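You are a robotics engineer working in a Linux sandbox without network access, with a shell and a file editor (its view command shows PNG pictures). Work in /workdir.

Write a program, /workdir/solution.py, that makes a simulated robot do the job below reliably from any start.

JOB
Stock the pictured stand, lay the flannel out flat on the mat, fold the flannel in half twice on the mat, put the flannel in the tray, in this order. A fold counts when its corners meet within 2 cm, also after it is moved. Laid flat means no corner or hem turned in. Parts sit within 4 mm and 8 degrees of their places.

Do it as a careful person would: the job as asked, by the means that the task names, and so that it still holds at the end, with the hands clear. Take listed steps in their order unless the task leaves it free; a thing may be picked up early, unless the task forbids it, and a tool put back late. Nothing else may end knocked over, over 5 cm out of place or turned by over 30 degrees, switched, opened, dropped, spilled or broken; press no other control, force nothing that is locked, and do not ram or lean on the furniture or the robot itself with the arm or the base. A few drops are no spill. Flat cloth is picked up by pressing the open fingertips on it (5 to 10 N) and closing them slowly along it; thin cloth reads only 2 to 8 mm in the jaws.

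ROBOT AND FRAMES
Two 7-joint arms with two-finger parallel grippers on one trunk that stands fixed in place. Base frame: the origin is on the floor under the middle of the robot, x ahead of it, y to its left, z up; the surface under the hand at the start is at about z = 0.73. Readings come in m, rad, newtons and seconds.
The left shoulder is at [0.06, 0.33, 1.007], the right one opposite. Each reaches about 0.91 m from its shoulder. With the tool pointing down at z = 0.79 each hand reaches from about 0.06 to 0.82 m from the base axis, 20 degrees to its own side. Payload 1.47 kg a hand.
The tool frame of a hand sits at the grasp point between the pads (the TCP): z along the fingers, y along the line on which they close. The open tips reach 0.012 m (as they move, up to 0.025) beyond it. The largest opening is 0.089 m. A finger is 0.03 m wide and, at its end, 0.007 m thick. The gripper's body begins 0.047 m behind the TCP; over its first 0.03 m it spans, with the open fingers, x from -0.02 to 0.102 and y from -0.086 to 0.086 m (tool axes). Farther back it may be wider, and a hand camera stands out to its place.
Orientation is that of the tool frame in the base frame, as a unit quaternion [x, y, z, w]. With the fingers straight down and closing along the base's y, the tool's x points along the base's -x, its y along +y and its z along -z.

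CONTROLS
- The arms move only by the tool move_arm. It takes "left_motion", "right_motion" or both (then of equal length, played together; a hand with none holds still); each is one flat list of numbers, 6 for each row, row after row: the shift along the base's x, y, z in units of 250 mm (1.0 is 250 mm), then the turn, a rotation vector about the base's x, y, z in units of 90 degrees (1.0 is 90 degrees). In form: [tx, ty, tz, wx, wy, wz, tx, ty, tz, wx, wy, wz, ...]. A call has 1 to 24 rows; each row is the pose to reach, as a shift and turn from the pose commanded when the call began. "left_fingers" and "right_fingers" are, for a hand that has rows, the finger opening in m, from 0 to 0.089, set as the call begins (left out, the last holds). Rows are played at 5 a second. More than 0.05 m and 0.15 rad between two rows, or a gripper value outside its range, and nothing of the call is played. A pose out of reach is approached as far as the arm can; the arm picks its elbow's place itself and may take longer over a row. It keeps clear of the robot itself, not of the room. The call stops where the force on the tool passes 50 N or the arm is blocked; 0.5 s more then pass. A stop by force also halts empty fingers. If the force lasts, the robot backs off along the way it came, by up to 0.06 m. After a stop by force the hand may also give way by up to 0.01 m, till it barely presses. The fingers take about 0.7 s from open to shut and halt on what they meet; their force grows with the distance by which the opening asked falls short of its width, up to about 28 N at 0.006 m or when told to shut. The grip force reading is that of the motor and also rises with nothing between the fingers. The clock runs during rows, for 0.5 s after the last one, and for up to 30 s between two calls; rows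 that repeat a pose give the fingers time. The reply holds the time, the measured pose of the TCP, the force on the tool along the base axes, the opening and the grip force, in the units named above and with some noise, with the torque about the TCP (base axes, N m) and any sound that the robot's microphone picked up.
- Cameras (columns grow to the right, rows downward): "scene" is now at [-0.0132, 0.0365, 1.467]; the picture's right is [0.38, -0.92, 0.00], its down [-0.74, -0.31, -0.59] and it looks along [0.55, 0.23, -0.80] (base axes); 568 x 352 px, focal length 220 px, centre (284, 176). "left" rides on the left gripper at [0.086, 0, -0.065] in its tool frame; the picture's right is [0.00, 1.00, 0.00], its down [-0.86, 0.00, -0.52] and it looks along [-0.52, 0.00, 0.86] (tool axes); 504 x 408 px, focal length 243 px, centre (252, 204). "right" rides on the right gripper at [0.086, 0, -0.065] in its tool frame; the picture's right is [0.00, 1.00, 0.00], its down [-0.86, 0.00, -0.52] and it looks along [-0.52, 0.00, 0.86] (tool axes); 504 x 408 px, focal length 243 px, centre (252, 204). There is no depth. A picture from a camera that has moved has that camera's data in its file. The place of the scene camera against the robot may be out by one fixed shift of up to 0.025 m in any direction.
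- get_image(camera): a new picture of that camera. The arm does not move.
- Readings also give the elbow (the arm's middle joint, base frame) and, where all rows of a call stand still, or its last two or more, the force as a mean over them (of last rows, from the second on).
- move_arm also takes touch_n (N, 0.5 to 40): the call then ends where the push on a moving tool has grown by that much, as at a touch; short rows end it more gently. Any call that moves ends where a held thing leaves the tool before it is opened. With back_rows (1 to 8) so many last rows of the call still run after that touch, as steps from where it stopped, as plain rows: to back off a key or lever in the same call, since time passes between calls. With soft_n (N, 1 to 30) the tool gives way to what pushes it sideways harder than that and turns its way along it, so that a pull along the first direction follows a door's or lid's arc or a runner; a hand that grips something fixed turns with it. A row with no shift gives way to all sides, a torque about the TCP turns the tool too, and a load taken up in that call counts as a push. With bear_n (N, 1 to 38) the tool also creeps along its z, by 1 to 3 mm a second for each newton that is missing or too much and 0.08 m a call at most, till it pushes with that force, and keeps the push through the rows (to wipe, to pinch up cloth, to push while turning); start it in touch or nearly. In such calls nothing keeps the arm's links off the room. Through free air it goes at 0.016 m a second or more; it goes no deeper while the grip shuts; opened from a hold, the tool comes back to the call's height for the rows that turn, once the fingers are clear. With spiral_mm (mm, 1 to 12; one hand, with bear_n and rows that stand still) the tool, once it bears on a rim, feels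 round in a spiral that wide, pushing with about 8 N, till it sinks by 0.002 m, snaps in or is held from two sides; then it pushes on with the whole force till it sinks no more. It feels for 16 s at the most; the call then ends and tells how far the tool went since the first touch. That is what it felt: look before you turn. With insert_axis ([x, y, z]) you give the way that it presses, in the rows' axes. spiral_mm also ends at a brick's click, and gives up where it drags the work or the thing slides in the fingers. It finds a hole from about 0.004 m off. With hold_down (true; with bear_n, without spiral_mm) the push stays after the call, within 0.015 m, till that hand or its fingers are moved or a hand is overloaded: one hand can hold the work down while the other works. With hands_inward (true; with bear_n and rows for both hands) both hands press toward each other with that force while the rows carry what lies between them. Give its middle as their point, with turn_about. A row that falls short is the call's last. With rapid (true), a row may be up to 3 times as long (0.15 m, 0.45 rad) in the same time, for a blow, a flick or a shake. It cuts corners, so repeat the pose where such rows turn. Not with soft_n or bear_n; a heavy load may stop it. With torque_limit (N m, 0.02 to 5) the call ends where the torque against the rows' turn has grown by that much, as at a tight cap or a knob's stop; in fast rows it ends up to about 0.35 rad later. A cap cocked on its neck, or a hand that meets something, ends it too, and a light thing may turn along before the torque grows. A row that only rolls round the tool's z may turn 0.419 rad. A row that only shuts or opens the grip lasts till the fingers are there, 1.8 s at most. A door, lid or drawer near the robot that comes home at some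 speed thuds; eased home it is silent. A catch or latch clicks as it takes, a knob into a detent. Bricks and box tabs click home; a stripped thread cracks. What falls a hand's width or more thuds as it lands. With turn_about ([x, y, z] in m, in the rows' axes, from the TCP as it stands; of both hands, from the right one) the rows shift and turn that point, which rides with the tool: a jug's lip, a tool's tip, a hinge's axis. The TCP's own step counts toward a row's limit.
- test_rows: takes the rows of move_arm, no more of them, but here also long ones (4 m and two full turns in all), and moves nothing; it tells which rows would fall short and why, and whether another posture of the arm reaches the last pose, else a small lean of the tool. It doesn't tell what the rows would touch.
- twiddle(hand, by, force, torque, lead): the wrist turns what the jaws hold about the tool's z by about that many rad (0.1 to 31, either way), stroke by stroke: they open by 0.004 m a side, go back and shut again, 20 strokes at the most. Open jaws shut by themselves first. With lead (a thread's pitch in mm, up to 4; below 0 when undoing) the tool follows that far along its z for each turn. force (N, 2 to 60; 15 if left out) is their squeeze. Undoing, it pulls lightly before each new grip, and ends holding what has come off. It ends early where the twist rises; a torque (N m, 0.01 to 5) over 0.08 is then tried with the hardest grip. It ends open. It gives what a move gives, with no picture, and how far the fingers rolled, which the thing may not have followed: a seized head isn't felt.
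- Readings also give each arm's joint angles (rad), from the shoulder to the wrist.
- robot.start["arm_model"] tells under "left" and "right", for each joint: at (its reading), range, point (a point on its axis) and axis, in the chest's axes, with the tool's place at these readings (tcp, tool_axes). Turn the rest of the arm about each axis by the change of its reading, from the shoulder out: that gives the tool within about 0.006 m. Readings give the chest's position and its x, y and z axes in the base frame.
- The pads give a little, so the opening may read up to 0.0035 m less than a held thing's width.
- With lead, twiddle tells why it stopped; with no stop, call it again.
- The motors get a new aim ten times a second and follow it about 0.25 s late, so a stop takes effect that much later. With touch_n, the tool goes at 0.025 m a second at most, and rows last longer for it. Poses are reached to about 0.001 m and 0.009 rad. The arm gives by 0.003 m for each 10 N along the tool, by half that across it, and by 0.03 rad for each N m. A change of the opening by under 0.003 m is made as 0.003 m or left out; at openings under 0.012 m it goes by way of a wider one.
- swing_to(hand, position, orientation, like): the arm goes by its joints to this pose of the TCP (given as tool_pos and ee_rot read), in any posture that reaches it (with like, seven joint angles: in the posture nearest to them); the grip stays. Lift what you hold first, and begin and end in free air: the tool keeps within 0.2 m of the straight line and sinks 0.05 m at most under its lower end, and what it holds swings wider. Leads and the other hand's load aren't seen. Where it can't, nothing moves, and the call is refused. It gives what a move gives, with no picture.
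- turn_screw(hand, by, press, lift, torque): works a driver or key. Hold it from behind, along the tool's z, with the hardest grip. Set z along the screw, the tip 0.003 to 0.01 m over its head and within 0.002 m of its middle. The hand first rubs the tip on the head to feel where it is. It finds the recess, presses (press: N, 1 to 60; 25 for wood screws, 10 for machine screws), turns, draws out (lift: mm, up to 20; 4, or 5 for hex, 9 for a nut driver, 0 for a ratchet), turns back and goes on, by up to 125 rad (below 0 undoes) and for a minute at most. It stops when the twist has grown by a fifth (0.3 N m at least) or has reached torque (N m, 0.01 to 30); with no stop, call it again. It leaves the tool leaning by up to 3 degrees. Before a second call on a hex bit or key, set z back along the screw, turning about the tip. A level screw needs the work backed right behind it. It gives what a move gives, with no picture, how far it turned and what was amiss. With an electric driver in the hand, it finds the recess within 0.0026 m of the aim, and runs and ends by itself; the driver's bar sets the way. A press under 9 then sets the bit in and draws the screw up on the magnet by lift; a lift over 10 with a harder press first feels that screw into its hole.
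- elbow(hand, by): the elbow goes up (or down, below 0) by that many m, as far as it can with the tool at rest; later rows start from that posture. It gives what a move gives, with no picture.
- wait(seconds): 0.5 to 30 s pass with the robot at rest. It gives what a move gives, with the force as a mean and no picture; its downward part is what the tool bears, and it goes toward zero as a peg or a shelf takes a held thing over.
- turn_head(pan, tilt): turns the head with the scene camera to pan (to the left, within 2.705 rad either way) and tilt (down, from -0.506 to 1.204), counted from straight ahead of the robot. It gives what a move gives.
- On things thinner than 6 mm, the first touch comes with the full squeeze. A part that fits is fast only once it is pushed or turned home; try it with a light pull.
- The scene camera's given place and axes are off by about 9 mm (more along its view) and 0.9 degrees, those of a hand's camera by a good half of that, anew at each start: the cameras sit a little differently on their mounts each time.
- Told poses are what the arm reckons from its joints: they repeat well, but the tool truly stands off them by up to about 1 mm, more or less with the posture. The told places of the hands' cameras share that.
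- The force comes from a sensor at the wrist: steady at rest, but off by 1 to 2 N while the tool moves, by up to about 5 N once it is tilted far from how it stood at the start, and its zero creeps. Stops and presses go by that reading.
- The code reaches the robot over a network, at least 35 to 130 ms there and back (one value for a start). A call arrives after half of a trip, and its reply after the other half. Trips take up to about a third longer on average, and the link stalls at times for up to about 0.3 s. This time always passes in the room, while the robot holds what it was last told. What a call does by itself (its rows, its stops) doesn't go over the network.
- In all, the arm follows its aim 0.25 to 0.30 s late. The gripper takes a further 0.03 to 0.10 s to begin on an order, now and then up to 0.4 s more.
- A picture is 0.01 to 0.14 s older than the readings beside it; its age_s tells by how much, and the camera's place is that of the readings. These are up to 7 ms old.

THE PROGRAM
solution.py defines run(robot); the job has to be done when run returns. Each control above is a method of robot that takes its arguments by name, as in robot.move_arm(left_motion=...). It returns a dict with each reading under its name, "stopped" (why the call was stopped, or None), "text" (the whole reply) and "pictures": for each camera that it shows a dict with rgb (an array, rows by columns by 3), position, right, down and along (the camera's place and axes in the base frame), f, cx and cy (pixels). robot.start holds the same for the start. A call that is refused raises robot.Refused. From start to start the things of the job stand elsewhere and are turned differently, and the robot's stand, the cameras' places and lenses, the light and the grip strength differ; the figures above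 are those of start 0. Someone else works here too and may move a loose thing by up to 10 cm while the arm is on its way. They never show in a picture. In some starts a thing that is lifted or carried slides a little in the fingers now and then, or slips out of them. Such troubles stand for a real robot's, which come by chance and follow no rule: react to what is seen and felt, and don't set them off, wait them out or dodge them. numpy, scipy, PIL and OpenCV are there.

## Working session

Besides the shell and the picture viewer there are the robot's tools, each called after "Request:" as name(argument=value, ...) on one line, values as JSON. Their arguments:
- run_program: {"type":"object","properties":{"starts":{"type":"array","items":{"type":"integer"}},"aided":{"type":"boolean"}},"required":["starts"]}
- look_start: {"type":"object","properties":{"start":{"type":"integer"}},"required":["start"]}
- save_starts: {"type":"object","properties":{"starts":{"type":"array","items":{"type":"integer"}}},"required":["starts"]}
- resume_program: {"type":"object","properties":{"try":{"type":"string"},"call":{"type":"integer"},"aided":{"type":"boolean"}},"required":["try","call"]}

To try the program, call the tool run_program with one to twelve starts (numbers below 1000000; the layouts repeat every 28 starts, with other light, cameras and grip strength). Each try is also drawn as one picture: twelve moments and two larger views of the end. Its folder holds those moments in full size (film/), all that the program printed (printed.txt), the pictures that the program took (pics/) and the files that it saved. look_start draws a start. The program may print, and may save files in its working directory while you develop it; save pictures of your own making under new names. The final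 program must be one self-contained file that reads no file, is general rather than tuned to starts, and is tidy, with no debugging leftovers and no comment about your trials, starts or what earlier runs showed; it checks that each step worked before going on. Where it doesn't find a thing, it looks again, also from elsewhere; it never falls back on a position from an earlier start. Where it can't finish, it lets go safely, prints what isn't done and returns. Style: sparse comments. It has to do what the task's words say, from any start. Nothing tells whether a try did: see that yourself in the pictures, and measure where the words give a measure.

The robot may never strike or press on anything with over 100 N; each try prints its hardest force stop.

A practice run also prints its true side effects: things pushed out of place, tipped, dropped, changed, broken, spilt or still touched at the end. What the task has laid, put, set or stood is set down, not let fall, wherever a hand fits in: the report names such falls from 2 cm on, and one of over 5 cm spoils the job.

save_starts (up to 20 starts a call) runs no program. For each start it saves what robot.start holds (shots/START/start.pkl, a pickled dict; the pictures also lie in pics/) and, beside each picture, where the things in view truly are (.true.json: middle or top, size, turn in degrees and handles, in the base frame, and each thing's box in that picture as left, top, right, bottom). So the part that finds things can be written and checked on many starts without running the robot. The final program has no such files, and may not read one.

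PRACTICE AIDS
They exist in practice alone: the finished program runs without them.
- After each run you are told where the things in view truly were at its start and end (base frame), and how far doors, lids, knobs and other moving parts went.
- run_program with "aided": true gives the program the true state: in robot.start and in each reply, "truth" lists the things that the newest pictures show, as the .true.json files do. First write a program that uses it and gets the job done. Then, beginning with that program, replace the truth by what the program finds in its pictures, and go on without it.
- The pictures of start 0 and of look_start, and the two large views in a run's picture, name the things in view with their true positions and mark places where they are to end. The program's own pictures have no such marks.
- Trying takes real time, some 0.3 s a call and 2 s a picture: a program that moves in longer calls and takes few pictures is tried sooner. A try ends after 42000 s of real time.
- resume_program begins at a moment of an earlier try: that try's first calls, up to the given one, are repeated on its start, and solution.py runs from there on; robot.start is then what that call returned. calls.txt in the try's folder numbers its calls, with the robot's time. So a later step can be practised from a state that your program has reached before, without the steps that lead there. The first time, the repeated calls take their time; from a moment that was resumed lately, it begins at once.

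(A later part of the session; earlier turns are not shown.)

Request:
run_program(starts=[507,511,513,519,523,526,531,504,506,515,518,529], aided=true)

```text
start 507: the program ran to its end; ended at 675 s after 422 calls; force stops 0; side effects: none; picture: runs/072_start507/film.png
truly, at the start (base frame, m): polishing stand middle [0.585, 0.549, 0.751], turned 44.0 degrees; wax tin middle [0.429, 0.473, 0.756], turned -113.0 degrees; buffing block middle [0.282, 0.49, 0.759], turned 106.0 degrees; wax tin lid middle [0.31, 0.637, 0.745], turned 153.0 degrees; flannel middle [0.464, 0.219, 0.754], its own corners [[0.339, 0.212, 0.735], [0.4, 0.179, 0.731], [0.556, 0.175, 0.731], [0.456, 0.347, 0.731]], 21% lying open; mat top [0.45, 0.195, 0.73], turned -90.0 degrees; cloth tray top [0.372, -0.139, 0.734], turned -96.0 degrees; leaflet middle [0.692, 0.118, 0.863], turned -96.0 degrees; polishing board middle [0.441, 0.546, 0.735], turned -87.0 degrees; tray middle [0.372, -0.139, 0.741], turned -96.0 degrees
truly, at the end (base frame, m): polishing stand middle [0.553, 0.569, 0.751], turned 67.0 degrees; buffing block middle [0.557, 0.578, 0.767], turned 67.0 degrees; rouge bar middle [0.58, 0.632, 0.775], turned 68.0 degrees; wax tin lid middle [0.531, 0.518, 0.779], turned 160.0 degrees; flannel middle [0.366, -0.142, 0.737], its own corners [[0.448, -0.223, 0.738], [0.453, -0.211, 0.74], [0.438, -0.223, 0.744], [0.444, -0.22, 0.736]], 27% lying open; mat top [0.45, 0.195, 0.73], turned -90.0 degrees; cloth tray top [0.372, -0.148, 0.734], turned -93.0 degrees; tray middle [0.372, -0.148, 0.741], turned -93.0 degrees; polishing board middle [0.442, 0.546, 0.735], turned -87.0 degrees
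spare 0.0 body 0.142 press True
stocked t=216
flat 2.503 g2.1 g3.3 u85.5/s16.5/b15,13  2301 o0.80 z2,-16,1,6 >0 t=361
flat 2.101 g2.7 g2.7 u1.2/s0.0/b1,3 c4.5 c4.8  2103 o0.99 z5,10,10,4 >1 t=446
fold1 g2.4,2.4 172,341 f.974 P7,8 far1,-4 near2,-3 z7,1,1,8 >2 t=502
fold2 g4.5 g4.8 hang132,139,139,132 173,174 f.970 A14 x-1,0,-5,-13 y-2,0,-1,-1 z9,5,2,1 >3 t=572
press  170,178 f.978 A14 x-6,0,-5,-13 y-3,0,-1,-1 z9,5,2,1 >4 t=608
stow d36 g3.6,4.8 hang131,151,152,150 171,173 f.968 A20 x-15,0,-5,-9 y-12,0,-12,-9 z14,10,8,6 >5 t=672
end t=675

start 511: the program ran to its end; ended at 1292 s after 793 calls; force stops 0; side effects: none; picture: runs/072_start511/film.png
truly, at the start (base frame, m): polishing stand middle [0.51, 0.739, 0.751], turned 68.0 degrees; wax tin middle [0.3, 0.522, 0.753], turned -128.0 degrees; buffing block middle [0.368, 0.649, 0.759], turned 68.0 degrees; rouge bar middle [0.317, 0.787, 0.741], turned -180.0 degrees; wax tin lid middle [0.258, 0.658, 0.745], turned -88.0 degrees; flannel middle [0.499, 0.252, 0.748], its own corners [[0.363, 0.293, 0.731], [0.414, 0.239, 0.731], [0.568, 0.157, 0.731], [0.559, 0.377, 0.731]], 32% lying open; mat top [0.45, 0.295, 0.73], turned -90.0 degrees; cloth tray top [0.398, -0.06, 0.734], turned -72.0 degrees; polishing board middle [0.425, 0.64, 0.735], turned -90.0 degrees; tray middle [0.398, -0.06, 0.741], turned -72.0 degrees; leaflet middle [0.782, 0.402, 0.863], turned -94.0 degrees
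truly, at the end (base frame, m): polishing stand middle [0.516, 0.661, 0.751], turned 68.0 degrees; wax tin middle [0.495, 0.609, 0.764], turned -132.0 degrees; buffing block middle [0.519, 0.67, 0.767], turned 68.0 degrees; rouge bar middle [0.542, 0.725, 0.775], turned -112.0 degrees; wax tin lid middle [0.495, 0.609, 0.779], turned -90.0 degrees; flannel middle [0.436, 0.27, 0.733], its own corners [[0.263, 0.206, 0.731], [0.267, 0.198, 0.731], [0.601, 0.183, 0.731], [0.598, 0.189, 0.731]], 51% lying open; mat top [0.45, 0.295, 0.73], turned -90.0 degrees; cloth tray top [0.397, -0.058, 0.734], turned -83.0 degrees; tray middle [0.397, -0.058, 0.741], turned -83.0 degrees; leaflet middle [0.782, 0.402, 0.863], turned -94.0 degrees
spare 0.022 body 0.142 press True
stocked t=340
flat 3.303 g1.9 g2.9 u3.6/s2.8/b5,4 c5.7 c0.2  2301 o0.99 z1,1,5,8 >1 t=459
fold1 g2.4,2.4 173,343 f.963 P8,15 far7,-4 near9,-7 z3,1,1,11 >2 t=513
fold2 g3.2 190,318 f.855 P7,15 far6,-3 near9,-6 z3,1,1,11 >0 t=552
flat TOP 0.221 g2.9 g2.9 u35.5/s1.4/b1,6  3210 o0.90 z9,6,16,1 >0 t=622
flat -0.12 g11.5 g5.1 u34.9/s0.2/b-1,6  3210 o0.91 z9,7,5,1 >0 t=690
flat 1.103 g2.9 g1.9 u12.9/s8.3/b2,16  2301 o0.97 z1,2,4,1 >0 t=768
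flat 2.621 g2.9 g2.9 u23.9/s1.5/b24,3  3210 o0.99 z5,13,9,1 >0 t=835
flat 1.030 g2.4 g1.6 u120.4/s6.1/b16,19  2301 o0.66 z1,22,3,1 >0 t=912
flat 3.323 g2.9 g3.2 u67.0/s19.7/b11,15  1230 o0.80 z1,1,2,63 >0 t=986
flat 5.0 g2.9 u36.8/s7.5/b35,14  1230 o0.94 z6,1,2,25 >0 t=1016
flat 3.523 g2.9 g2.9 u40.1/s0.7/b31,8  1230 o0.96 z11,1,2,6 >0 t=1082
flat 1.501 g2.9 g2.4 u9.3/s0.6/b12,12  2103 o1.00 z8,21,6,1 >0 t=1157
flat 2.903 g3.2 g2.9 u2.3/s1.5/b5,10 c6.1 c0.0  2301 o0.99 z1,5,7,1 >1 t=1240
end t=1292

start 513: the program ran to its end; ended at 710 s after 441 calls; force stops 0; side effects: none; picture: runs/072_start513/film.png
truly, at the start (base frame, m): polishing stand middle [0.544, 0.441, 0.751], turned 112.0 degrees; wax tin middle [0.351, 0.54, 0.756], turned 143.0 degrees; buffing block middle [0.47, 0.633, 0.759], turned -161.0 degrees; rouge bar middle [0.32, 0.615, 0.767], turned -33.0 degrees; wax tin lid middle [0.262, 0.484, 0.743], turned 64.0 degrees; flannel middle [0.437, 0.196, 0.755], its own corners [[0.329, 0.242, 0.745], [0.361, 0.18, 0.731], [0.507, 0.123, 0.731], [0.498, 0.309, 0.731]], 18% lying open; mat top [0.45, 0.195, 0.73], turned -90.0 degrees; cloth tray top [0.412, -0.164, 0.734], turned -92.0 degrees; leaflet middle [0.727, 0.088, 0.863], turned -75.0 degrees; tray middle [0.412, -0.164, 0.741], turned -92.0 degrees
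truly, at the end (base frame, m): polishing stand middle [0.518, 0.49, 0.751], turned 158.0 degrees; wax tin middle [0.57, 0.469, 0.764], turned 135.0 degrees; buffing block middle [0.51, 0.493, 0.767], turned 158.0 degrees; rouge bar middle [0.455, 0.515, 0.775], turned -22.0 degrees; wax tin lid middle [0.57, 0.469, 0.779], turned 57.0 degrees; flannel middle [0.404, -0.161, 0.738], its own corners [[0.493, -0.234, 0.739], [0.49, -0.228, 0.738], [0.479, -0.241, 0.738], [0.481, -0.237, 0.742]], 27% lying open; mat top [0.45, 0.195, 0.73], turned -90.0 degrees; cloth tray top [0.412, -0.164, 0.734], turned -92.0 degrees; polishing board middle [0.435, 0.534, 0.735], turned -86.0 degrees; tray middle [0.412, -0.164, 0.741], turned -92.0 degrees
spare 0.0 body 0.146 press False
stocked t=267
flat 1.423 g3.6 g2.4 u10.7/s1.2/b5,10  0321 o0.97 z1,1,20,1 >0 t=403
flat 1.001 g2.8 g2.8 u4.4/s7.5/b1,6 c2.6 c1.0  3012 o0.97 z2,10,15,1 >1 t=493
fold1  342,337 f.961 3012 o0.97 z2,10,15,1 >1 t=521
fold1 g2.4,2.4 169,346 f.970 P9,12 far-9,-2 near-7,-10 z3,1,1,2 >2 t=574
fold2 g3.6 g4.4 hang129,143,141,134 171,177 f.966 A17 x-12,0,-5,-16 y-1,0,5,-6 z8,5,4,4 >3 t=642
press  172,177 f.966 A17 x-12,0,-5,-16 y-1,0,5,-6 z8,5,4,4 >4 t=645
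stow d31 g4.8,3.6 hang146,162,159,153 171,180 f.974 A17 x-12,0,-3,-14 y-3,0,6,-7 z12,9,8,8 >5 t=708
end t=710

start 519: the program ran to its end; ended at 842 s after 516 calls; force stops 0; side effects: none; picture: runs/072_start519/film.png
truly, at the start (base frame, m): polishing stand middle [0.6, 0.54, 0.751], turned 39.0 degrees; wax tin middle [0.442, 0.63, 0.756], turned -46.0 degrees; buffing block middle [0.331, 0.449, 0.755], turned 58.0 degrees; rouge bar middle [0.363, 0.568, 0.767], turned 170.0 degrees; wax tin lid middle [0.422, 0.529, 0.745], turned -180.0 degrees; flannel middle [0.496, 0.233, 0.753], its own corners [[0.376, 0.248, 0.744], [0.426, 0.195, 0.731], [0.583, 0.183, 0.731], [0.514, 0.351, 0.731]], 19% lying open; mat top [0.45, 0.195, 0.73], turned -90.0 degrees; cloth tray top [0.368, -0.178, 0.734], turned -97.0 degrees; polishing board middle [0.437, 0.55, 0.735], turned -105.0 degrees; tray middle [0.368, -0.178, 0.741], turned -97.0 degrees; leaflet middle [0.775, 0.096, 0.863], turned -79.0 degrees
truly, at the end (base frame, m): polishing stand middle [0.569, 0.536, 0.751], turned 62.0 degrees; wax tin middle [0.542, 0.486, 0.764], turned -44.0 degrees; buffing block middle [0.573, 0.545, 0.767], turned 63.0 degrees; rouge bar middle [0.602, 0.596, 0.775], turned 151.0 degrees; wax tin lid middle [0.542, 0.486, 0.779], turned -178.0 degrees; flannel middle [0.365, -0.185, 0.739], its own corners [[0.436, -0.27, 0.735], [0.441, -0.265, 0.736], [0.444, -0.269, 0.738], [0.398, -0.258, 0.741]], 27% lying open; mat top [0.45, 0.195, 0.73], turned -90.0 degrees; cloth tray top [0.368, -0.178, 0.734], turned -97.0 degrees; tray middle [0.368, -0.178, 0.741], turned -97.0 degrees; polishing board middle [0.437, 0.55, 0.735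], turned -105.0 degrees
spare 0.022 body 0.146 press True
stocked t=235
flat 2.303 g1.7 g2.9 u58.3/s10.6/b8,20  2301 o0.84 z1,12,1,9 >0 t=364
flat 2.321 g2.9 g2.4 u4.0/s5.5/b1,10 c0.2 c8.9  3210 o1.00 z1,9,1,1 >0 t=452
flat -0.10 g2.4 g2.4 u0.4/s4.3/b3,8 c0.0 c12.7  3012 o1.00 z13,3,14,1 >0 t=533
flat -0.12 g2.4 g2.4 u6.9/s7.7/b1,9 c2.5 c7.1  3210 o0.99 z1,8,1,1 >1 t=617
fold1 g2.4,2.4 170,340 f.974 P11,11 far-9,6 near-4,-10 z3,1,1,3 >2 t=675
fold2 g3.6 g4.3 hang119,136,132,128 171,176 f.962 A17 x-12,0,-2,-16 y5,0,7,-2 z5,1,1,1 >3 t=739
press  168,178 f.973 A17 x-12,0,-2,-16 y4,0,7,-3 z5,1,1,1 >4 t=773
stow d32 g4.1,5.3 hang110,158,155,153 172,178 f.964 A47 x-46,0,-3,-8 y11,0,4,-1 z11,8,6,5 >5 t=839
end t=842

start 523: the program ran to its end; ended at 1322 s after 835 calls; force stops 0; side effects: purple cloth is still touched; picture: runs/072_start523/film.png
truly, at the start (base frame, m): polishing stand middle [0.572, 0.571, 0.751], turned 75.0 degrees; wax tin middle [0.44, 0.71, 0.756], turned 8.0 degrees; buffing block middle [0.39, 0.601, 0.759], turned -10.0 degrees; wax tin lid middle [0.276, 0.694, 0.745], turned 57.0 degrees; flannel middle [0.528, 0.27, 0.754], its own corners [[0.41, 0.323, 0.735], [0.451, 0.265, 0.731], [0.589, 0.185, 0.731], [0.602, 0.365, 0.731]], 20% lying open; mat top [0.45, 0.295, 0.73], turned -90.0 degrees; cloth tray top [0.406, 0.062, 0.734], turned -92.0 degrees; tray middle [0.406, 0.062, 0.741], turned -92.0 degrees
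truly, at the end (base frame, m): polishing stand middle [0.553, 0.609, 0.751], turned 75.0 degrees; buffing block middle [0.555, 0.618, 0.767], turned 75.0 degrees; rouge bar middle [0.571, 0.675, 0.775], turned -15.0 degrees; wax tin lid middle [0.538, 0.555, 0.779], turned 57.0 degrees; flannel middle [0.677, 0.325, 0.904], its own corners [[0.678, 0.484, 0.736], [0.684, 0.473, 1.028], [0.675, 0.2, 1.059], [0.605, 0.209, 0.756]], 9% lying open; mat top [0.45, 0.295, 0.73], turned -90.0 degrees; cloth tray top [0.403, 0.023, 0.734], turned -91.0 degrees; leaflet middle [0.781, 0.188, 0.863], turned -101.0 degrees; polishing board middle [0.432, 0.624, 0.735], turned -88.0 degrees
spare 0.0 body 0.142 press True
stocked t=371
flat 6.0 g2.4 u256.3/s11.7/b5,24  3002 o0.33 z3,5,5,1 >0 t=450
flat 2.802 g2.4 g8.8 u200.7/s12.1/b-6,10  1201 o0.41 z6,1,16,6 >0 t=520
flat 1.502 g2.4 g3.2 u196.3/s27.4/b-9,8  1201 o0.42 z6,1,12,6 >0 t=580
flat TOP 3.801 g2.7 g3.2 u33.9/s7.5/b2,6  2103 o0.88 z9,8,24,1 >0 t=649
flat 0.601 g4.0 g3.6 u35.3/s0.8/b1,6  2103 o0.89 z9,25,9,1 >0 t=716
flat 1.301 g3.6 g4.8 u32.4/s1.1/b2,6  2103 o0.90 z9,25,11,1 >0 t=775
flat 1.001 g4.0 g11.2 u32.8/s1.5/b1,6  2103 o0.91 z9,26,14,1 >0 t=837
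flat 0.201 g4.4 g4.8 u31.6/s1.7/b1,6  2103 o0.91 z9,26,12,1 >0 t=898
flat 1.001 g3.6 g3.6 u28.9/s0.2/b6,7  2103 o0.90 z9,18,13,1 >0 t=966
flat 1.803 g2.7 g2.7 u0.4/s0.3/b2,6 c7.8 c7.2  2301 o1.00 z1,13,8,9 >1 t=1053
fold1 g2.4,2.4 170,345 f.969 P5,12 far4,2 near10,-7 z2,1,1,3 >2 t=1107
fold2 g3.6 g3.6 hang135,158,157,133 172,186 f.931 A42 x-18,0,-5,-35 y-14,0,-3,-22 z5,6,4,1 >3 t=1170
press  169,192 f.934 A41 x-21,0,-4,-34 y-17,0,-3,-22 z6,6,4,1 >0 t=1200
flat TOP 1.533 g12.0 g2.7 u153.6/s73.4/b9,11  0321 o0.62 z26,3,9,1 >0 t=1272
end t=1322

start 526: the program ran to its end; ended at 837 s after 536 calls; force stops 0; side effects: none; picture: runs/072_start526/film.png
truly, at the start (base frame, m): polishing stand middle [0.606, 0.518, 0.751], turned -134.0 degrees; wax tin middle [0.446, 0.54, 0.754], turned -86.0 degrees; buffing block middle [0.292, 0.39, 0.755], turned -77.0 degrees; rouge bar middle [0.435, 0.456, 0.767], turned -171.0 degrees; wax tin lid middle [0.317, 0.488, 0.745], turned 132.0 degrees; flannel middle [0.44, 0.084, 0.749], its own corners [[0.307, 0.129, 0.734], [0.361, 0.061, 0.733], [0.498, 0.001, 0.731], [0.481, 0.194, 0.731]], 27% lying open; mat top [0.45, 0.145, 0.73], turned -90.0 degrees; cloth tray top [0.42, -0.125, 0.734], turned -101.0 degrees; polishing board middle [0.468, 0.429, 0.735], turned -81.0 degrees; leaflet middle [0.73, 0.031, 0.863], turned -97.0 degrees; tray middle [0.42, -0.125, 0.741], turned -101.0 degrees
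truly, at the end (base frame, m): polishing stand middle [0.552, 0.472, 0.751], turned -122.0 degrees; buffing block middle [0.548, 0.465, 0.767], turned -122.0 degrees; rouge bar middle [0.516, 0.415, 0.775], turned -122.0 degrees; wax tin lid middle [0.581, 0.52, 0.779], turned 130.0 degrees; flannel middle [0.413, -0.161, 0.738], its own corners [[0.489, -0.243, 0.735], [0.5, -0.233, 0.735], [0.504, -0.23, 0.736], [0.483, -0.239, 0.748]], 26% lying open; mat top [0.45, 0.145, 0.73], turned -90.0 degrees; cloth tray top [0.419, -0.164, 0.734], turned -91.0 degrees; tray middle [0.419, -0.164, 0.741], turned -91.0 degrees; polishing board middle [0.469, 0.429, 0.735], turned -81.0 degrees
spare 0.022 body 0.142 press False
stocked t=243
flat 2.903 g1.5 g2.7 u16.9/s9.7/b8,10  2301 o0.97 z1,1,1,20 >0 t=384
flat 1.421 g2.7 g2.7 u0.5/s2.4/b5,4 c1.5 c15.0  3210 o0.99 z14,9,1,1 >0 t=471
flat 0.403 g2.7 g2.1 u0.1/s6.6/b1,2 c12.6  2301 o1.00 z1,1,9,13 >0 t=555
flat 0.312 g2.7 g2.7 u0.5/s3.2/b6,3 c1.5 c6.6  3210 o1.00 z8,10,1,1 >1 t=646
fold1 g2.4,2.4 171,342 f.982 P5,11 far-6,-1 near-5,-2 z10,1,1,2 >2 t=702
fold2 g3.6 g3.9 hang131,147,142,139 175,180 f.959 A20 x-13,0,-2,-14 y-8,0,4,-5 z12,2,1,1 >3 t=768
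press  175,180 f.959 A20 x-13,0,-2,-14 y-8,0,4,-5 z12,2,1,1 >4 t=769
stow d38 g4.5,4.8 hang128,153,151,145 173,179 f.953 A26 x-21,0,-4,-15 y-9,0,-3,-13 z18,6,5,5 >5 t=835
end t=837

start 531: the program ran to its end; ended at 770 s after 504 calls; force stops 0; side effects: none; picture: runs/072_start531/film.png
truly, at the start (base frame, m): polishing stand middle [0.437, 0.444, 0.751], turned -91.0 degrees; wax tin middle [0.244, 0.567, 0.752], turned 116.0 degrees; buffing block middle [0.259, 0.472, 0.759], turned 176.0 degrees; rouge bar middle [0.315, 0.452, 0.767], turned 91.0 degrees; wax tin lid middle [0.59, 0.551, 0.745], turned 24.0 degrees; flannel middle [0.46, 0.222, 0.75], its own corners [[0.332, 0.216, 0.731], [0.394, 0.187, 0.731], [0.548, 0.163, 0.731], [0.477, 0.353, 0.731]], 24% lying open; mat top [0.45, 0.195, 0.73], turned -90.0 degrees; cloth tray top [0.38, -0.036, 0.734], turned -88.0 degrees; tray middle [0.38, -0.036, 0.741], turned -88.0 degrees; leaflet middle [0.706, 0.125, 0.863], turned -75.0 degrees
truly, at the end (base frame, m): polishing stand middle [0.443, 0.5, 0.751], turned -91.0 degrees; wax tin middle [0.444, 0.556, 0.764], turned 116.0 degrees; buffing block middle [0.443, 0.491, 0.767], turned 89.0 degrees; rouge bar middle [0.442, 0.432, 0.775], turned 89.0 degrees; wax tin lid middle [0.444, 0.556, 0.779], turned 22.0 degrees; flannel middle [0.373, -0.073, 0.738], its own corners [[0.459, -0.148, 0.737], [0.448, -0.153, 0.735], [0.443, -0.159, 0.738], [0.462, -0.143, 0.741]], 27% lying open; mat top [0.45, 0.195, 0.73], turned -90.0 degrees; cloth tray top [0.379, -0.076, 0.734], turned -90.0 degrees; polishing board middle [0.42, 0.523, 0.735], turned -99.0 degrees; tray middle [0.379, -0.076, 0.741],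 turned -90.0 degrees
spare 0.0 body 0.146 press True
stocked t=237
flat 2.723 g3.6 g2.0 u103.2/s22.9/b6,14  0320 o0.67 z1,1,6,1 >0 t=390
flat 2.501 g2.7 g3.6 u83.2/s17.5/b4,4  3012 o0.78 z2,10,1,1 >0 t=467
flat 1.603 g2.7 g2.7 u2.6/s8.4/b4,6 c0.6 c3.5  2301 o1.00 z1,1,1,1 >1 t=562
fold1 g2.4,2.4 172,344 f.973 P2,9 far-2,-9 near2,-1 z2,2,1,2 >2 t=614
fold2 g3.6 g4.4 hang136,144,145,137 175,175 f.963 A18 x-4,0,-4,-16 y-4,0,0,-6 z6,5,2,1 >3 t=677
press  172,179 f.969 A18 x-7,0,-3,-16 y-6,0,0,-6 z7,6,2,1 >4 t=710
stow d33 g4.0,3.6 hang138,159,160,152 175,182 f.946 A25 x-19,0,-3,-14 y-16,0,-5,-10 z8,11,7,5 >5 t=768
end t=770

start 504: the program ran to its end; ended at 730 s after 451 calls; force stops 0; side effects: none; picture: runs/072_start504/film.png
truly, at the start (base frame, m): polishing stand middle [0.632, 0.645, 0.751], turned -30.0 degrees; wax tin middle [0.445, 0.584, 0.756], turned -62.0 degrees; buffing block middle [0.362, 0.487, 0.756], turned -48.0 degrees; rouge bar middle [0.512, 0.53, 0.767], turned 122.0 degrees; wax tin lid middle [0.323, 0.665, 0.745], turned 9.0 degrees; flannel middle [0.484, 0.218, 0.748], its own corners [[0.351, 0.205, 0.731], [0.416, 0.176, 0.731], [0.568, 0.163, 0.731], [0.491, 0.354, 0.731]], 30% lying open; mat top [0.5, 0.245, 0.73], turned -90.0 degrees; cloth tray top [0.451, -0.131, 0.734], turned -93.0 degrees; tray middle [0.451, -0.131, 0.741], turned -93.0 degrees; polishing board middle [0.478, 0.598, 0.735], turned -93.0 degrees
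truly, at the end (base frame, m): polishing stand middle [0.56, 0.634, 0.751], turned -31.0 degrees; buffing block middle [0.568, 0.629, 0.767], turned -31.0 degrees; rouge bar middle [0.619, 0.599, 0.775], turned 149.0 degrees; wax tin lid middle [0.512, 0.662, 0.779], turned 9.0 degrees; flannel middle [0.44, -0.133, 0.737], its own corners [[0.527, -0.212, 0.74], [0.525, -0.21, 0.739], [0.511, -0.217, 0.736], [0.505, -0.216, 0.741]], 28% lying open; mat top [0.5, 0.245, 0.73], turned -90.0 degrees; cloth tray top [0.451, -0.131, 0.734], turned -93.0 degrees; tray middle [0.451, -0.131, 0.741], turned -93.0 degrees; polishing board middle [0.478, 0.598, 0.735], turned -93.0 degrees
spare 0.022 body 0.146 press True
stocked t=237
flat 3.503 g3.2 g2.8 u49.2/s19.2/b4,13  2301 o0.85 z1,1,4,11 >0 t=327
flat 0.621 g2.8 g2.8 u6.1/s7.0/b7,3 c1.9 c10.2  3210 o0.99 z11,13,1,1 >0 t=422
flat 0.301 g2.8 g3.2 u3.0/s6.3/b0,4 c2.3 c2.7  3012 o1.00 z1,6,17,1 >1 t=504
fold1 g2.3,2.3 170,341 f.985 P7,11 far-11,1 near-6,-3 z3,1,1,1 >2 t=558
fold2 g3.9 g4.4 hang123,145,145,134 172,181 f.955 A20 x-19,0,-1,-20 y0,0,7,0 z7,4,2,2 >3 t=627
press  172,181 f.957 A20 x-19,0,-1,-20 y0,0,7,0 z7,4,2,2 >4 t=662
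stow d35 g4.4,4.4 hang129,154,153,143 173,179 f.960 A22 x-22,0,-2,-16 y-4,0,2,-5 z11,10,9,6 >5 t=728
end t=730

start 506: the program ran to its end; ended at 757 s after 483 calls; force stops 0; side effects: none; picture: runs/072_start506/film.png
truly, at the start (base frame, m): polishing stand middle [0.592, 0.573, 0.751], turned -136.0 degrees; wax tin middle [0.395, 0.549, 0.756], turned -3.0 degrees; buffing block middle [0.389, 0.421, 0.756], turned -62.0 degrees; rouge bar middle [0.267, 0.687, 0.741], turned 6.0 degrees; wax tin lid middle [0.273, 0.497, 0.745], turned 4.0 degrees; flannel middle [0.453, 0.226, 0.751], its own corners [[0.32, 0.219, 0.733], [0.379, 0.179, 0.731], [0.519, 0.161, 0.731], [0.471, 0.356, 0.731]], 28% lying open; mat top [0.45, 0.195, 0.73], turned -90.0 degrees; cloth tray top [0.437, -0.099, 0.734], turned -80.0 degrees; tray middle [0.437, -0.099, 0.741], turned -80.0 degrees; leaflet middle [0.753, 0.24, 0.863], turned -93.0 degrees
truly, at the end (base frame, m): polishing stand middle [0.528, 0.561, 0.751], turned -125.0 degrees; wax tin middle [0.559, 0.608, 0.764], turned -7.0 degrees; buffing block middle [0.523, 0.554, 0.767], turned -125.0 degrees; rouge bar middle [0.49, 0.505, 0.775], turned 56.0 degrees; wax tin lid middle [0.559, 0.608, 0.779], turned -1.0 degrees; flannel middle [0.429, -0.139, 0.737], its own corners [[0.519, -0.213, 0.738], [0.515, -0.209, 0.737], [0.512, -0.21, 0.735], [0.5, -0.219, 0.739]], 27% lying open; mat top [0.45, 0.195, 0.73], turned -90.0 degrees; cloth tray top [0.436, -0.138, 0.734], turned -91.0 degrees; polishing board middle [0.428, 0.541, 0.735], turned -89.0 degrees; tray middle [0.436, -0.138, 0.741], turned -91.0 degrees
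spare 0.0 body 0.142 press False
stocked t=264
flat 2.903 g2.1 g3.2 u12.7/s14.7/b5,6  2301 o0.97 z1,1,1,5 >0 t=402
flat 0.821 g2.9 g2.9 u-0.5/s2.5/b3,3 c1.2 c12.2  3210 o1.00 z12,12,10,1 >0 t=488
flat -0.10 g2.9 g2.9 u1.9/s4.8/b6,4 c1.8 c3.9  3012 o0.98 z1,13,16,1 >1 t=576
fold1 g2.5,2.5 171,341 f.992 P9,11 far-9,1 near-5,-10 z3,1,1,2 >2 t=626
fold2 g3.6 g4.7 hang133,145,143,140 173,176 f.979 A11 x-8,0,-3,-10 y1,0,7,-2 z6,1,1,1 >3 t=692
press  173,176 f.978 A11 x-8,0,-3,-10 y1,0,7,-2 z6,1,1,1 >4 t=694
stow d34 g4.4,6.1 hang128,153,152,152 178,174 f.961 A20 x-19,0,-4,-7 y-6,0,4,3 z9,8,7,5 >5 t=754
end t=757

start 515: the program ran to its end; ended at 1250 s after 797 calls; force stops 0; side effects: none; picture: runs/072_start515/film.png
truly, at the start (base frame, m): polishing stand middle [0.487, 0.754, 0.75], turned -57.0 degrees; wax tin middle [0.304, 0.59, 0.756], turned 176.0 degrees; buffing block middle [0.504, 0.589, 0.759], turned 116.0 degrees; rouge bar middle [0.262, 0.78, 0.741], turned 178.0 degrees; wax tin lid middle [0.326, 0.724, 0.745], turned 113.0 degrees; flannel middle [0.538, 0.325, 0.753], its own corners [[0.417, 0.348, 0.745], [0.469, 0.295, 0.731], [0.631, 0.265, 0.731], [0.558, 0.435, 0.735]], 19% lying open; mat top [0.45, 0.295, 0.73], turned -90.0 degrees; cloth tray top [0.47, 0.02, 0.734], turned -80.0 degrees; tray middle [0.47, 0.02, 0.741], turned -80.0 degrees
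truly, at the end (base frame, m): polishing stand middle [0.485, 0.71, 0.751], turned -12.0 degrees; wax tin lid middle [0.429, 0.721, 0.779], turned 117.0 degrees; flannel middle [0.467, -0.02, 0.738], its own corners [[0.55, -0.103, 0.741], [0.553, -0.084, 0.741], [0.535, -0.1, 0.748], [0.548, -0.101, 0.738]], 26% lying open; mat top [0.45, 0.295, 0.73], turned -90.0 degrees; cloth tray top [0.472, -0.021, 0.734], turned -90.0 degrees; polishing board middle [0.425, 0.641, 0.735], turned -90.0 degrees; tray middle [0.472, -0.021, 0.741], turned -90.0 degrees
spare 0.022 body 0.142 press True
stocked t=313
flat 5.7 u270.8/s0.2/b5,14  3012 o0.19 z5,15,1,1 >0 t=369
flat 5.7 g3.5 u267.7/s12.6/b7,3  3002 o0.20 z3,1,1,1 >0 t=414
flat 2.403 g2.7 g2.7 u62.2/s24.3/b-5,10  2301 o0.80 z1,8,9,1 >0 t=492
flat 0.612 g12.1 g2.7 u32.7/s0.3/b2,4  3210 o0.90 z1,3,8,16 >0 t=563
flat -0.21 g12.9 g11.3 u33.0/s1.0/b-1,4  3210 o0.89 z1,6,31,9 >0 t=620
flat 1.003 g10.9 g3.1 u13.7/s1.2/b3,21  2301 o0.97 z1,17,5,1 >0 t=692
flat 3.403 g2.7 g2.7 u11.9/s1.8/b0,19  2301 o1.00 z1,16,6,1 >0 t=766
flat 3.601 g3.1 g10.9 u9.4/s3.3/b14,6  2103 o0.99 z7,25,7,1 >0 t=836
flat 2.403 g3.1 g2.7 u11.4/s2.4/b0,21  2301 o0.99 z1,18,8,1 >0 t=904
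flat 3.201 g2.7 g2.7 u2.3/s2.3/b3,4 c4.6 c7.7  2103 o0.98 z6,22,8,1 >1 t=989
fold1 g2.3,2.3 171,342 f.982 P8,9 far1,-7 near1,-8 z7,1,2,1 >2 t=1042
fold2 g3.9 g4.7 hang124,134,135,125 172,176 f.970 A19 x-4,0,-4,-18 y-5,0,-2,-6 z15,1,1,4 >3 t=1107
press  172,179 f.976 A19 x-9,0,-4,-18 y-7,0,-1,-6 z13,1,1,3 >4 t=1139
stow d37 g2.7,3.9 171,174 f.963 A20 x-16,0,-3,-16 y-8,0,-3,-8 z13,3,2,4 >4 t=1185
stow d32 g3.9,4.3 hang131,149,151,151 174,173 f.977 A25 x-18,0,-3,-5 y-16,0,-19,-17 z18,11,11,8 >5 t=1247
end t=1250

start 518: the program ran to its end; ended at 838 s after 535 calls; force stops 0; side effects: none; picture: runs/072_start518/film.png
truly, at the start (base frame, m): polishing stand middle [0.581, 0.645, 0.75], turned 93.0 degrees; wax tin middle [0.422, 0.709, 0.753], turned 68.0 degrees; buffing block middle [0.413, 0.578, 0.759], turned 36.0 degrees; rouge bar middle [0.373, 0.502, 0.767], turned -65.0 degrees; wax tin lid middle [0.326, 0.588, 0.745], turned -116.0 degrees; flannel middle [0.475, 0.293, 0.751], its own corners [[0.346, 0.301, 0.735], [0.396, 0.266, 0.731], [0.542, 0.213, 0.731], [0.522, 0.406, 0.732]], 25% lying open; mat top [0.45, 0.245, 0.73], turned -90.0 degrees; cloth tray top [0.383, 0.001, 0.734], turned -97.0 degrees; tray middle [0.383, 0.001, 0.741], turned -97.0 degrees; leaflet middle [0.727, 0.257, 0.863], turned -90.0 degrees; polishing board middle [0.406, 0.593, 0.735], turned -93.0 degrees
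truly, at the end (base frame, m): polishing stand middle [0.538, 0.605, 0.751], turned 93.0 degrees; buffing block middle [0.538, 0.614, 0.767], turned 93.0 degrees; rouge bar middle [0.534, 0.673, 0.775], turned -87.0 degrees; wax tin lid middle [0.541, 0.549, 0.779], turned -113.0 degrees; flannel middle [0.385, -0.04, 0.738], its own corners [[0.474, -0.105, 0.742], [0.477, -0.107, 0.745], [0.462, -0.116, 0.742], [0.473, -0.107, 0.741]], 26% lying open; mat top [0.45, 0.245, 0.73], turned -90.0 degrees; cloth tray top [0.384, -0.04, 0.734], turned -92.0 degrees; polishing board middle [0.406, 0.593, 0.735], turned -93.0 degrees; tray middle [0.384, -0.04, 0.741], turned -92.0 degrees
spare 0.0 body 0.146 press True
stocked t=217
flat 4.003 g2.9 g3.6 u92.0/s5.1/b4,9  2301 o0.73 z1,14,1,13 >0 t=354
flat 2.310 g2.9 g1.9 u6.9/s1.8/b1,10 c12.5  2103 o1.00 z10,7,10,1 >0 t=424
flat 1.823 g2.9 g2.4 u-1.3/s5.3/b1,6  1230 o1.00 z2,7,8,1 >0 t=502
flat 1.110 g2.9 g2.9 u1.4/s2.8/b1,5 c5.0 c6.0  2103 o1.00 z3,8,13,1 >1 t=594
fold1 g2.4,2.4 171,344 f.979 P6,11 far4,0 near4,-10 z5,1,1,1 >2 t=648
fold2 g4.1 g4.8 hang121,129,129,111 174,175 f.967 A25 x-1,0,-3,-24 y1,0,5,-5 z8,6,2,5 >3 t=713
press  170,181 f.964 A24 x-13,0,-2,-23 y-4,0,5,-5 z7,7,2,5 >4 t=736
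stow d35 g0.0,12.0 170,180 f.964 A23 x-13,0,-1,-21 y-5,0,5,-6 z7,7,3,5 >4 t=776
stow d34 g3.6,4.3 hang133,152,152,152 176,172 f.956 A18 x-15,0,-3,-4 y-9,0,2,0 z12,15,12,11 >5 t=835
end t=838

start 529: the program ran to its end; ended at 1201 s after 795 calls; force stops 0; side effects: purple cloth is still touched; picture: runs/072_start529/film.png
truly, at the start (base frame, m): polishing stand middle [0.594, 0.561, 0.751], turned -80.0 degrees; wax tin middle [0.322, 0.442, 0.756], turned -27.0 degrees; buffing block middle [0.47, 0.442, 0.759], turned -103.0 degrees; rouge bar middle [0.372, 0.628, 0.767], turned 69.0 degrees; wax tin lid middle [0.277, 0.555, 0.744], turned -14.0 degrees; flannel middle [0.433, 0.182, 0.754], its own corners [[0.319, 0.221, 0.743], [0.352, 0.161, 0.731], [0.495, 0.105, 0.731], [0.474, 0.294, 0.737]], 19% lying open; mat top [0.45, 0.195, 0.73], turned -90.0 degrees; cloth tray top [0.415, -0.053, 0.734], turned -109.0 degrees; tray middle [0.415, -0.053, 0.741], turned -109.0 degrees; polishing board middle [0.443, 0.516, 0.735], turned -98.0 degrees
truly, at the end (base frame, m): polishing stand middle [0.566, 0.519, 0.751], turned -80.0 degrees; flannel middle [0.502, 0.21, 0.741], its own corners [[0.424, 0.077, 0.732], [0.444, 0.073, 0.738], [0.445, 0.373, 0.732], [0.529, 0.304, 0.731]], 34% lying open; mat top [0.45, 0.195, 0.73], turned -90.0 degrees; cloth tray top [0.415, -0.091, 0.734], turned -89.0 degrees; polishing board middle [0.443, 0.516, 0.735], turned -98.0 degrees; tray middle [0.415, -0.091, 0.741], turned -89.0 degrees; leaflet middle [0.808, 0.148, 0.863], turned -86.0 degrees
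spare 0.022 body 0.146 press False
stocked t=250
flat 2.103 g1.9 g3.1 u32.5/s2.3/b6,16  2301 o0.93 z11,18,1,6 >0 t=357
flat 1.401 g2.8 g2.8 u3.7/s1.9/b5,5 c8.4  2103 o0.98 z16,7,7,1 >0 t=428
flat 0.823 g2.8 g2.8 u4.5/s6.9/b5,4 c2.2 c6.1  1230 o0.99 z3,1,19,1 >1 t=513
fold1 g2.5,2.5 171,344 f.971 P4,14 far-3,-2 near-4,-13 z7,7,1,1 >2 t=565
fold2 g3.7 g4.3 hang119,141,140,123 173,184 f.942 A29 x-17,0,1,-22 y-3,0,12,-5 z7,7,4,1 >3 t=630
press  172,184 f.946 A29 x-17,0,1,-22 y-3,0,12,-5 z7,7,4,1 >0 t=632
flat TOP 0.432 g4.7 g2.8 u291.2/s47.7/b30,20  0112 o0.19 z1,1,1,21 >0 t=698
flat TOP 4.021 g2.8 g3.7 u251.6/s38.6/b14,39  1122 o0.27 z2,2,1,1 >0 t=770
flat 3.332 g3.7 u253.6/s3.8/b22,34  0122 o0.26 z53,2,1,1 >0 t=810
flat TOP 3.632 g4.0 u249.0/s0.3/b21,39  0122 o0.29 z44,2,1,1 >0 t=843
flat TOP 3.302 g2.8 g0.0 g2.5 u265.6/s0.3/b27,13  1331 o0.32 z9,3,3,9 >0 t=924
flat 5.931 g2.8 g5.9 u262.0/s27.1/b25,32  2311 o0.37 z1,1,15,15 >0 t=1010
flat TOP 2.912 g2.5 g2.8 u252.8/s16.8/b21,3  P35,57 far0,0 near0,0 z26,26,1,1 >0 t=1064
flat TOP 4.221 g4.7 g3.7 u240.4/s7.0/b4,12  3211 o0.40 z1,1,5,5 >0 t=1111
flat 1.912 g3.1 g2.8 u231.7/s3.2/b10,8  3201 o0.35 z1,1,1,11 >0 t=1172
end t=1201
```

```bash
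cd /workdir; grep -h "^stroked" runs/072_*/log.txt | cut -c1-200; for s in 507 513 506 531; do grep -hE "^outline" runs/072_start$s/log.txt | tail -3 | cut -c1-100; done; ls runs/072_start507/*.pkl | tail -22; sed -n '/second_fold\|take_layers\|lay_down/p' runs/072_start507/trace.txt | tail -12 | cut -c1-260
```

```text
stroked [array([-14.0816,   2.0669,   6.6003]), array([-13.4319,   1.9347,   1.6001])] [array([-0.81,  0.24,  0.39]), array([-0.76, -0.49, -0.19])]
stroked [array([-14.255 ,   0.8229,   2.6001]), array([-14.0483,   1.0103,   5.6001])] [array([ 0.  ,  0.05, -0.52]), array([ 0.26, -0.37,  0.34])]
stroked [array([-13.5223,   1.2615,   7.6001]), array([-13.9198,   1.5633,   2.6001])] [array([ 0.56, -0.24,  0.57]), array([ 0.23, -0.06, -0.12])]
stroked [array([-12.9071,   1.6577,  18.8025]), array([-12.5066,   4.2366,   1.4002])] [array([0.04, 0.47, 2.92]), array([2.27, 0.66, 3.34])]
stroked [array([-13.7249,   1.9347,   4.9001]), array([-13.7378,   2.0562,   3.2007])] [array([ 0.03, -0.46,  0.02]), array([ 0.76, -0.24, -0.14])]
stroked [array([-13.1618,  -0.0277,   8.3003]), array([-14.7241,   0.8922,   1.8001])] [array([0.57, 0.78, 0.74]), array([-0.21,  0.22, -0.3 ])]
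stroked [array([-13.9617,   1.3937,   5.2005]), array([-14.2692,   1.5649,   4.1001])] [array([-0.55, -0.49,  0.  ]), array([0.03, 0.16, 0.39])]
outline 0.260 uneven 247.9 [0.173  0.1738] open 0.27 top 0.747 ALL 14 own 458,67,2 463,68,5 462,66,9
outline 0.264 uneven 246.7 [0.1703 0.1776] open 0.27 top 0.745 ALL 14 own 458,67,2 463,68,5 457,65,9
outline 0.255 uneven 249.6 [0.171  0.1729] open 0.27 top 0.753 ALL 20 own 448,-223,8 453,-211,10 438
outline 0.261 uneven 247.7 [0.1712 0.177 ] open 0.26 top 0.75 ALL 17 own 464,63,5 459,68,4 448,57,4 
outline 0.262 uneven 247.3 [0.172 0.177] open 0.26 top 0.75 ALL 17 own 464,63,5 459,68,4 448,57,4 45
outline 0.267 uneven 245.6 [0.1714 0.1795] open 0.27 top 0.757 ALL 17 own 493,-234,9 490,-228,8 479,
outline 0.266 uneven 246.0 [0.173  0.1761] open 0.26 top 0.744 ALL 11 own 472,69,1 469,76,1 462,67,1
outline 0.265 uneven 246.1 [0.173 0.176] open 0.26 top 0.744 ALL 11 own 472,69,1 469,76,1 462,67,1 4
outline 0.267 uneven 245.7 [0.1784 0.1744] open 0.27 top 0.751 ALL 20 own 519,-213,8 515,-209,7 512,
outline 0.264 uneven 246.7 [0.1751 0.1754] open 0.26 top 0.756 ALL 18 own 446,105,2 434,99,1 446,101
outline 0.265 uneven 246.1 [0.1721 0.1785] open 0.27 top 0.76 ALL 18 own 446,105,2 433,99,1 442,99,7
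outline 0.269 uneven 244.7 [0.1752 0.1824] open 0.27 top 0.764 ALL 25 own 459,-148,7 448,-153,5 443,
runs/072_start507/p286_left_view_of.pkl
runs/072_start507/p298_left_poise.pkl
runs/072_start507/p299_right_poise.pkl
runs/072_start507/p310_right_dbghigh.pkl
runs/072_start507/p319_left_view_of.pkl
runs/072_start507/p327_left_poise.pkl
runs/072_start507/p328_right_poise.pkl
runs/072_start507/p344_right_dbgshut.pkl
runs/072_start507/p346_right_dbghigh.pkl
runs/072_start507/p356_left_view_of.pkl
runs/072_start507/p365_left_poise.pkl
runs/072_start507/p366_right_poise.pkl
runs/072_start507/p369_right_dbgstroke.pkl
runs/072_start507/p380_left_view_of.pkl
runs/072_start507/p383_right_view_of.pkl
runs/072_start507/p391_left_poise.pkl
runs/072_start507/p392_right_poise.pkl
runs/072_start507/p400_right_dbgshut.pkl
runs/072_start507/p404_left_stow.pkl
runs/072_start507/p405_right_stow.pkl
runs/072_start507/p406_right_dbghigh.pkl
runs/072_start507/p420_right_view_of.pkl
341 take_layers<take_both<take_up move_arm t=545.1 {} | l [0.4155, 0.2488, 0.8403] F[-0.4, 0.29, -0.82] g0.0045/23.5 J[-0.2, -0.2, 0.5, 2.6, 0.1, 0.7, 1.7] | r [0.4147, 0.1134, 0.7931] F[0.4, -0.35, 0.5] g0.0093/0.0 J[0.1, 0.6, 0.7, 2.1, -0.4, 0.4, 2.6] 
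342 take_layers<take_both<take_up move_arm t=547.1 {} | l [0.4159, 0.2484, 0.8174] F[-0.54, 0.25, -0.43] g0.0045/23.9 J[-0.2, -0.1, 0.5, 2.6, 0.1, 0.6, 1.7] | r [0.4143, 0.1142, 0.7706] F[0.53, -0.51, 0.61] g0.0093/0.1 J[0.2, 0.6, 0.7, 2.1, -0.4, 0.3, 2.6] 
343 take_layers<take_both<take_up move_arm t=548.2 {'right_fingers': 0.0} | r [0.4144, 0.1142, 0.7706] F[0.37, -0.53, 0.41] g0.0048/14.7 J[0.2, 0.6, 0.7, 2.1, -0.4, 0.4, 2.6] 
345 carry<take_up<second_fold move_arm t=552.5 {} | l [0.5839, 0.2308, 0.9449] F[-0.5, 0.1, -1.0] g0.0045/23.7 J[-0.2, 0.2, 0.4, 1.8, -0.1, 1.1, 1.8] | r [0.5838, 0.0904, 0.9365] F[0.1, -0.3, 0.1] g0.0048/15.1 J[0.4, 0.9, 0.6, 1.0, -0.4, 1.4, 2.4] 
347 carry<lay_down<second_fold move_arm t=554.3 {} | l [0.5826, 0.2308, 0.9113] F[-0.19, 0.05, -0.92] g0.0045/23.6 J[-0.2, 0.3, 0.4, 1.9, -0.1, 1.0, 1.9] | r [0.5834, 0.0904, 0.903] F[0.03, -0.22, -0.12] g0.0048/14.4 J[0.4, 0.9, 0.6, 1.1, -0.4, 1.3, 2.4] 
348 carry<lay_down<second_fold move_arm t=558.2 {} | l [0.3247, 0.2306, 0.7656] F[-0.3, 0.3, 0.0] g0.0045/23.7 J[-0.2, -0.2, 0.6, 2.9, 0.2, 0.4, 1.8] | r [0.3339, 0.0919, 0.769] F[1.6, 0.2, 6.6] g0.0051/15.4 J[0.4, 0.5, 0.6, 2.1, -0.5, 0.7, 2.9] 
349 release<lay_down<second_fold move_arm t=560.5 {'left_fingers': 0.028, 'right_fingers': 0.028} | l [0.3244, 0.2315, 0.7658] F[-0.34, 0.23, -0.43] g0.0285/0.0 J[-0.2, -0.2, 0.6, 2.9, 0.2, 0.4, 1.8] | r [0.3339, 0.0919, 0.7702] F[0.1, -0.38, 0.48] g0.0279/0.1
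350 carry<release<lay_down move_arm t=562.1 {} | l [0.3131, 0.23, 0.8151] F[-0.6, 0.3, -0.7] g0.0285/0.1 J[-0.1, -0.4, 0.5, 2.9, 0.4, 0.6, 1.7] | r [0.3202, 0.0907, 0.8148] F[0.0, -0.4, 0.1] g0.0279/0.0 J[0.3, 0.4, 0.7, 2.1, -0.4, 0.8, 2.9] 
407 carry<lay_down<stow move_arm t=651.9 {} | l [0.5385, -0.0816, 0.9116] F[-0.38, -1.28, -1.0] g0.0036/24.0 J[0.4, 0.6, 0.4, 1.4, -0.3, 1.2, 2.4] | r [0.5322, -0.2237, 0.9116] F[0.17, 1.12, 0.22] g0.0048/23.8 J[0.1, 0.1, 0.1, 2.1, -0.0, 0.9, 1.8] 
408 carry<lay_down<stow move_arm t=655.5 {} | l [0.31, -0.0726, 0.7721] F[-0.1, -1.5, 2.7] g0.0036/24.2 J[0.5, 0.4, 0.5, 2.2, -0.3, 0.6, 2.8] | r [0.3041, -0.2146, 0.7714] F[0.5, 0.6, 1.6] g0.0048/24.1 J[0.2, -0.2, 0.2, 3.0, 0.1, 0.4, 2.0] 
409 release<lay_down<stow move_arm t=656.8 {'left_fingers': 0.028, 'right_fingers': 0.028} | l [0.3094, -0.0721, 0.7707] F[-0.38, -0.09, 0.07] g0.0276/0.1 J[0.5, 0.4, 0.5, 2.2, -0.3, 0.6, 2.8] | r [0.3033, -0.2149, 0.7712] F[0.17, -0.2, 0.49] g0.0276/0.1 J[0.2
410 carry<release<lay_down move_arm t=658.5 {} | l [0.2977, -0.0715, 0.8223] F[-0.6, 0.3, -0.6] g0.0276/0.1 J[0.5, 0.2, 0.6, 2.2, -0.2, 0.7, 2.7] | r [0.2923, -0.2138, 0.8211] F[0.1, -0.3, 0.2] g0.0276/0.0 J[0.3, -0.5, 0.2, 3.0, 0.2, 0.7, 2.0] 
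```

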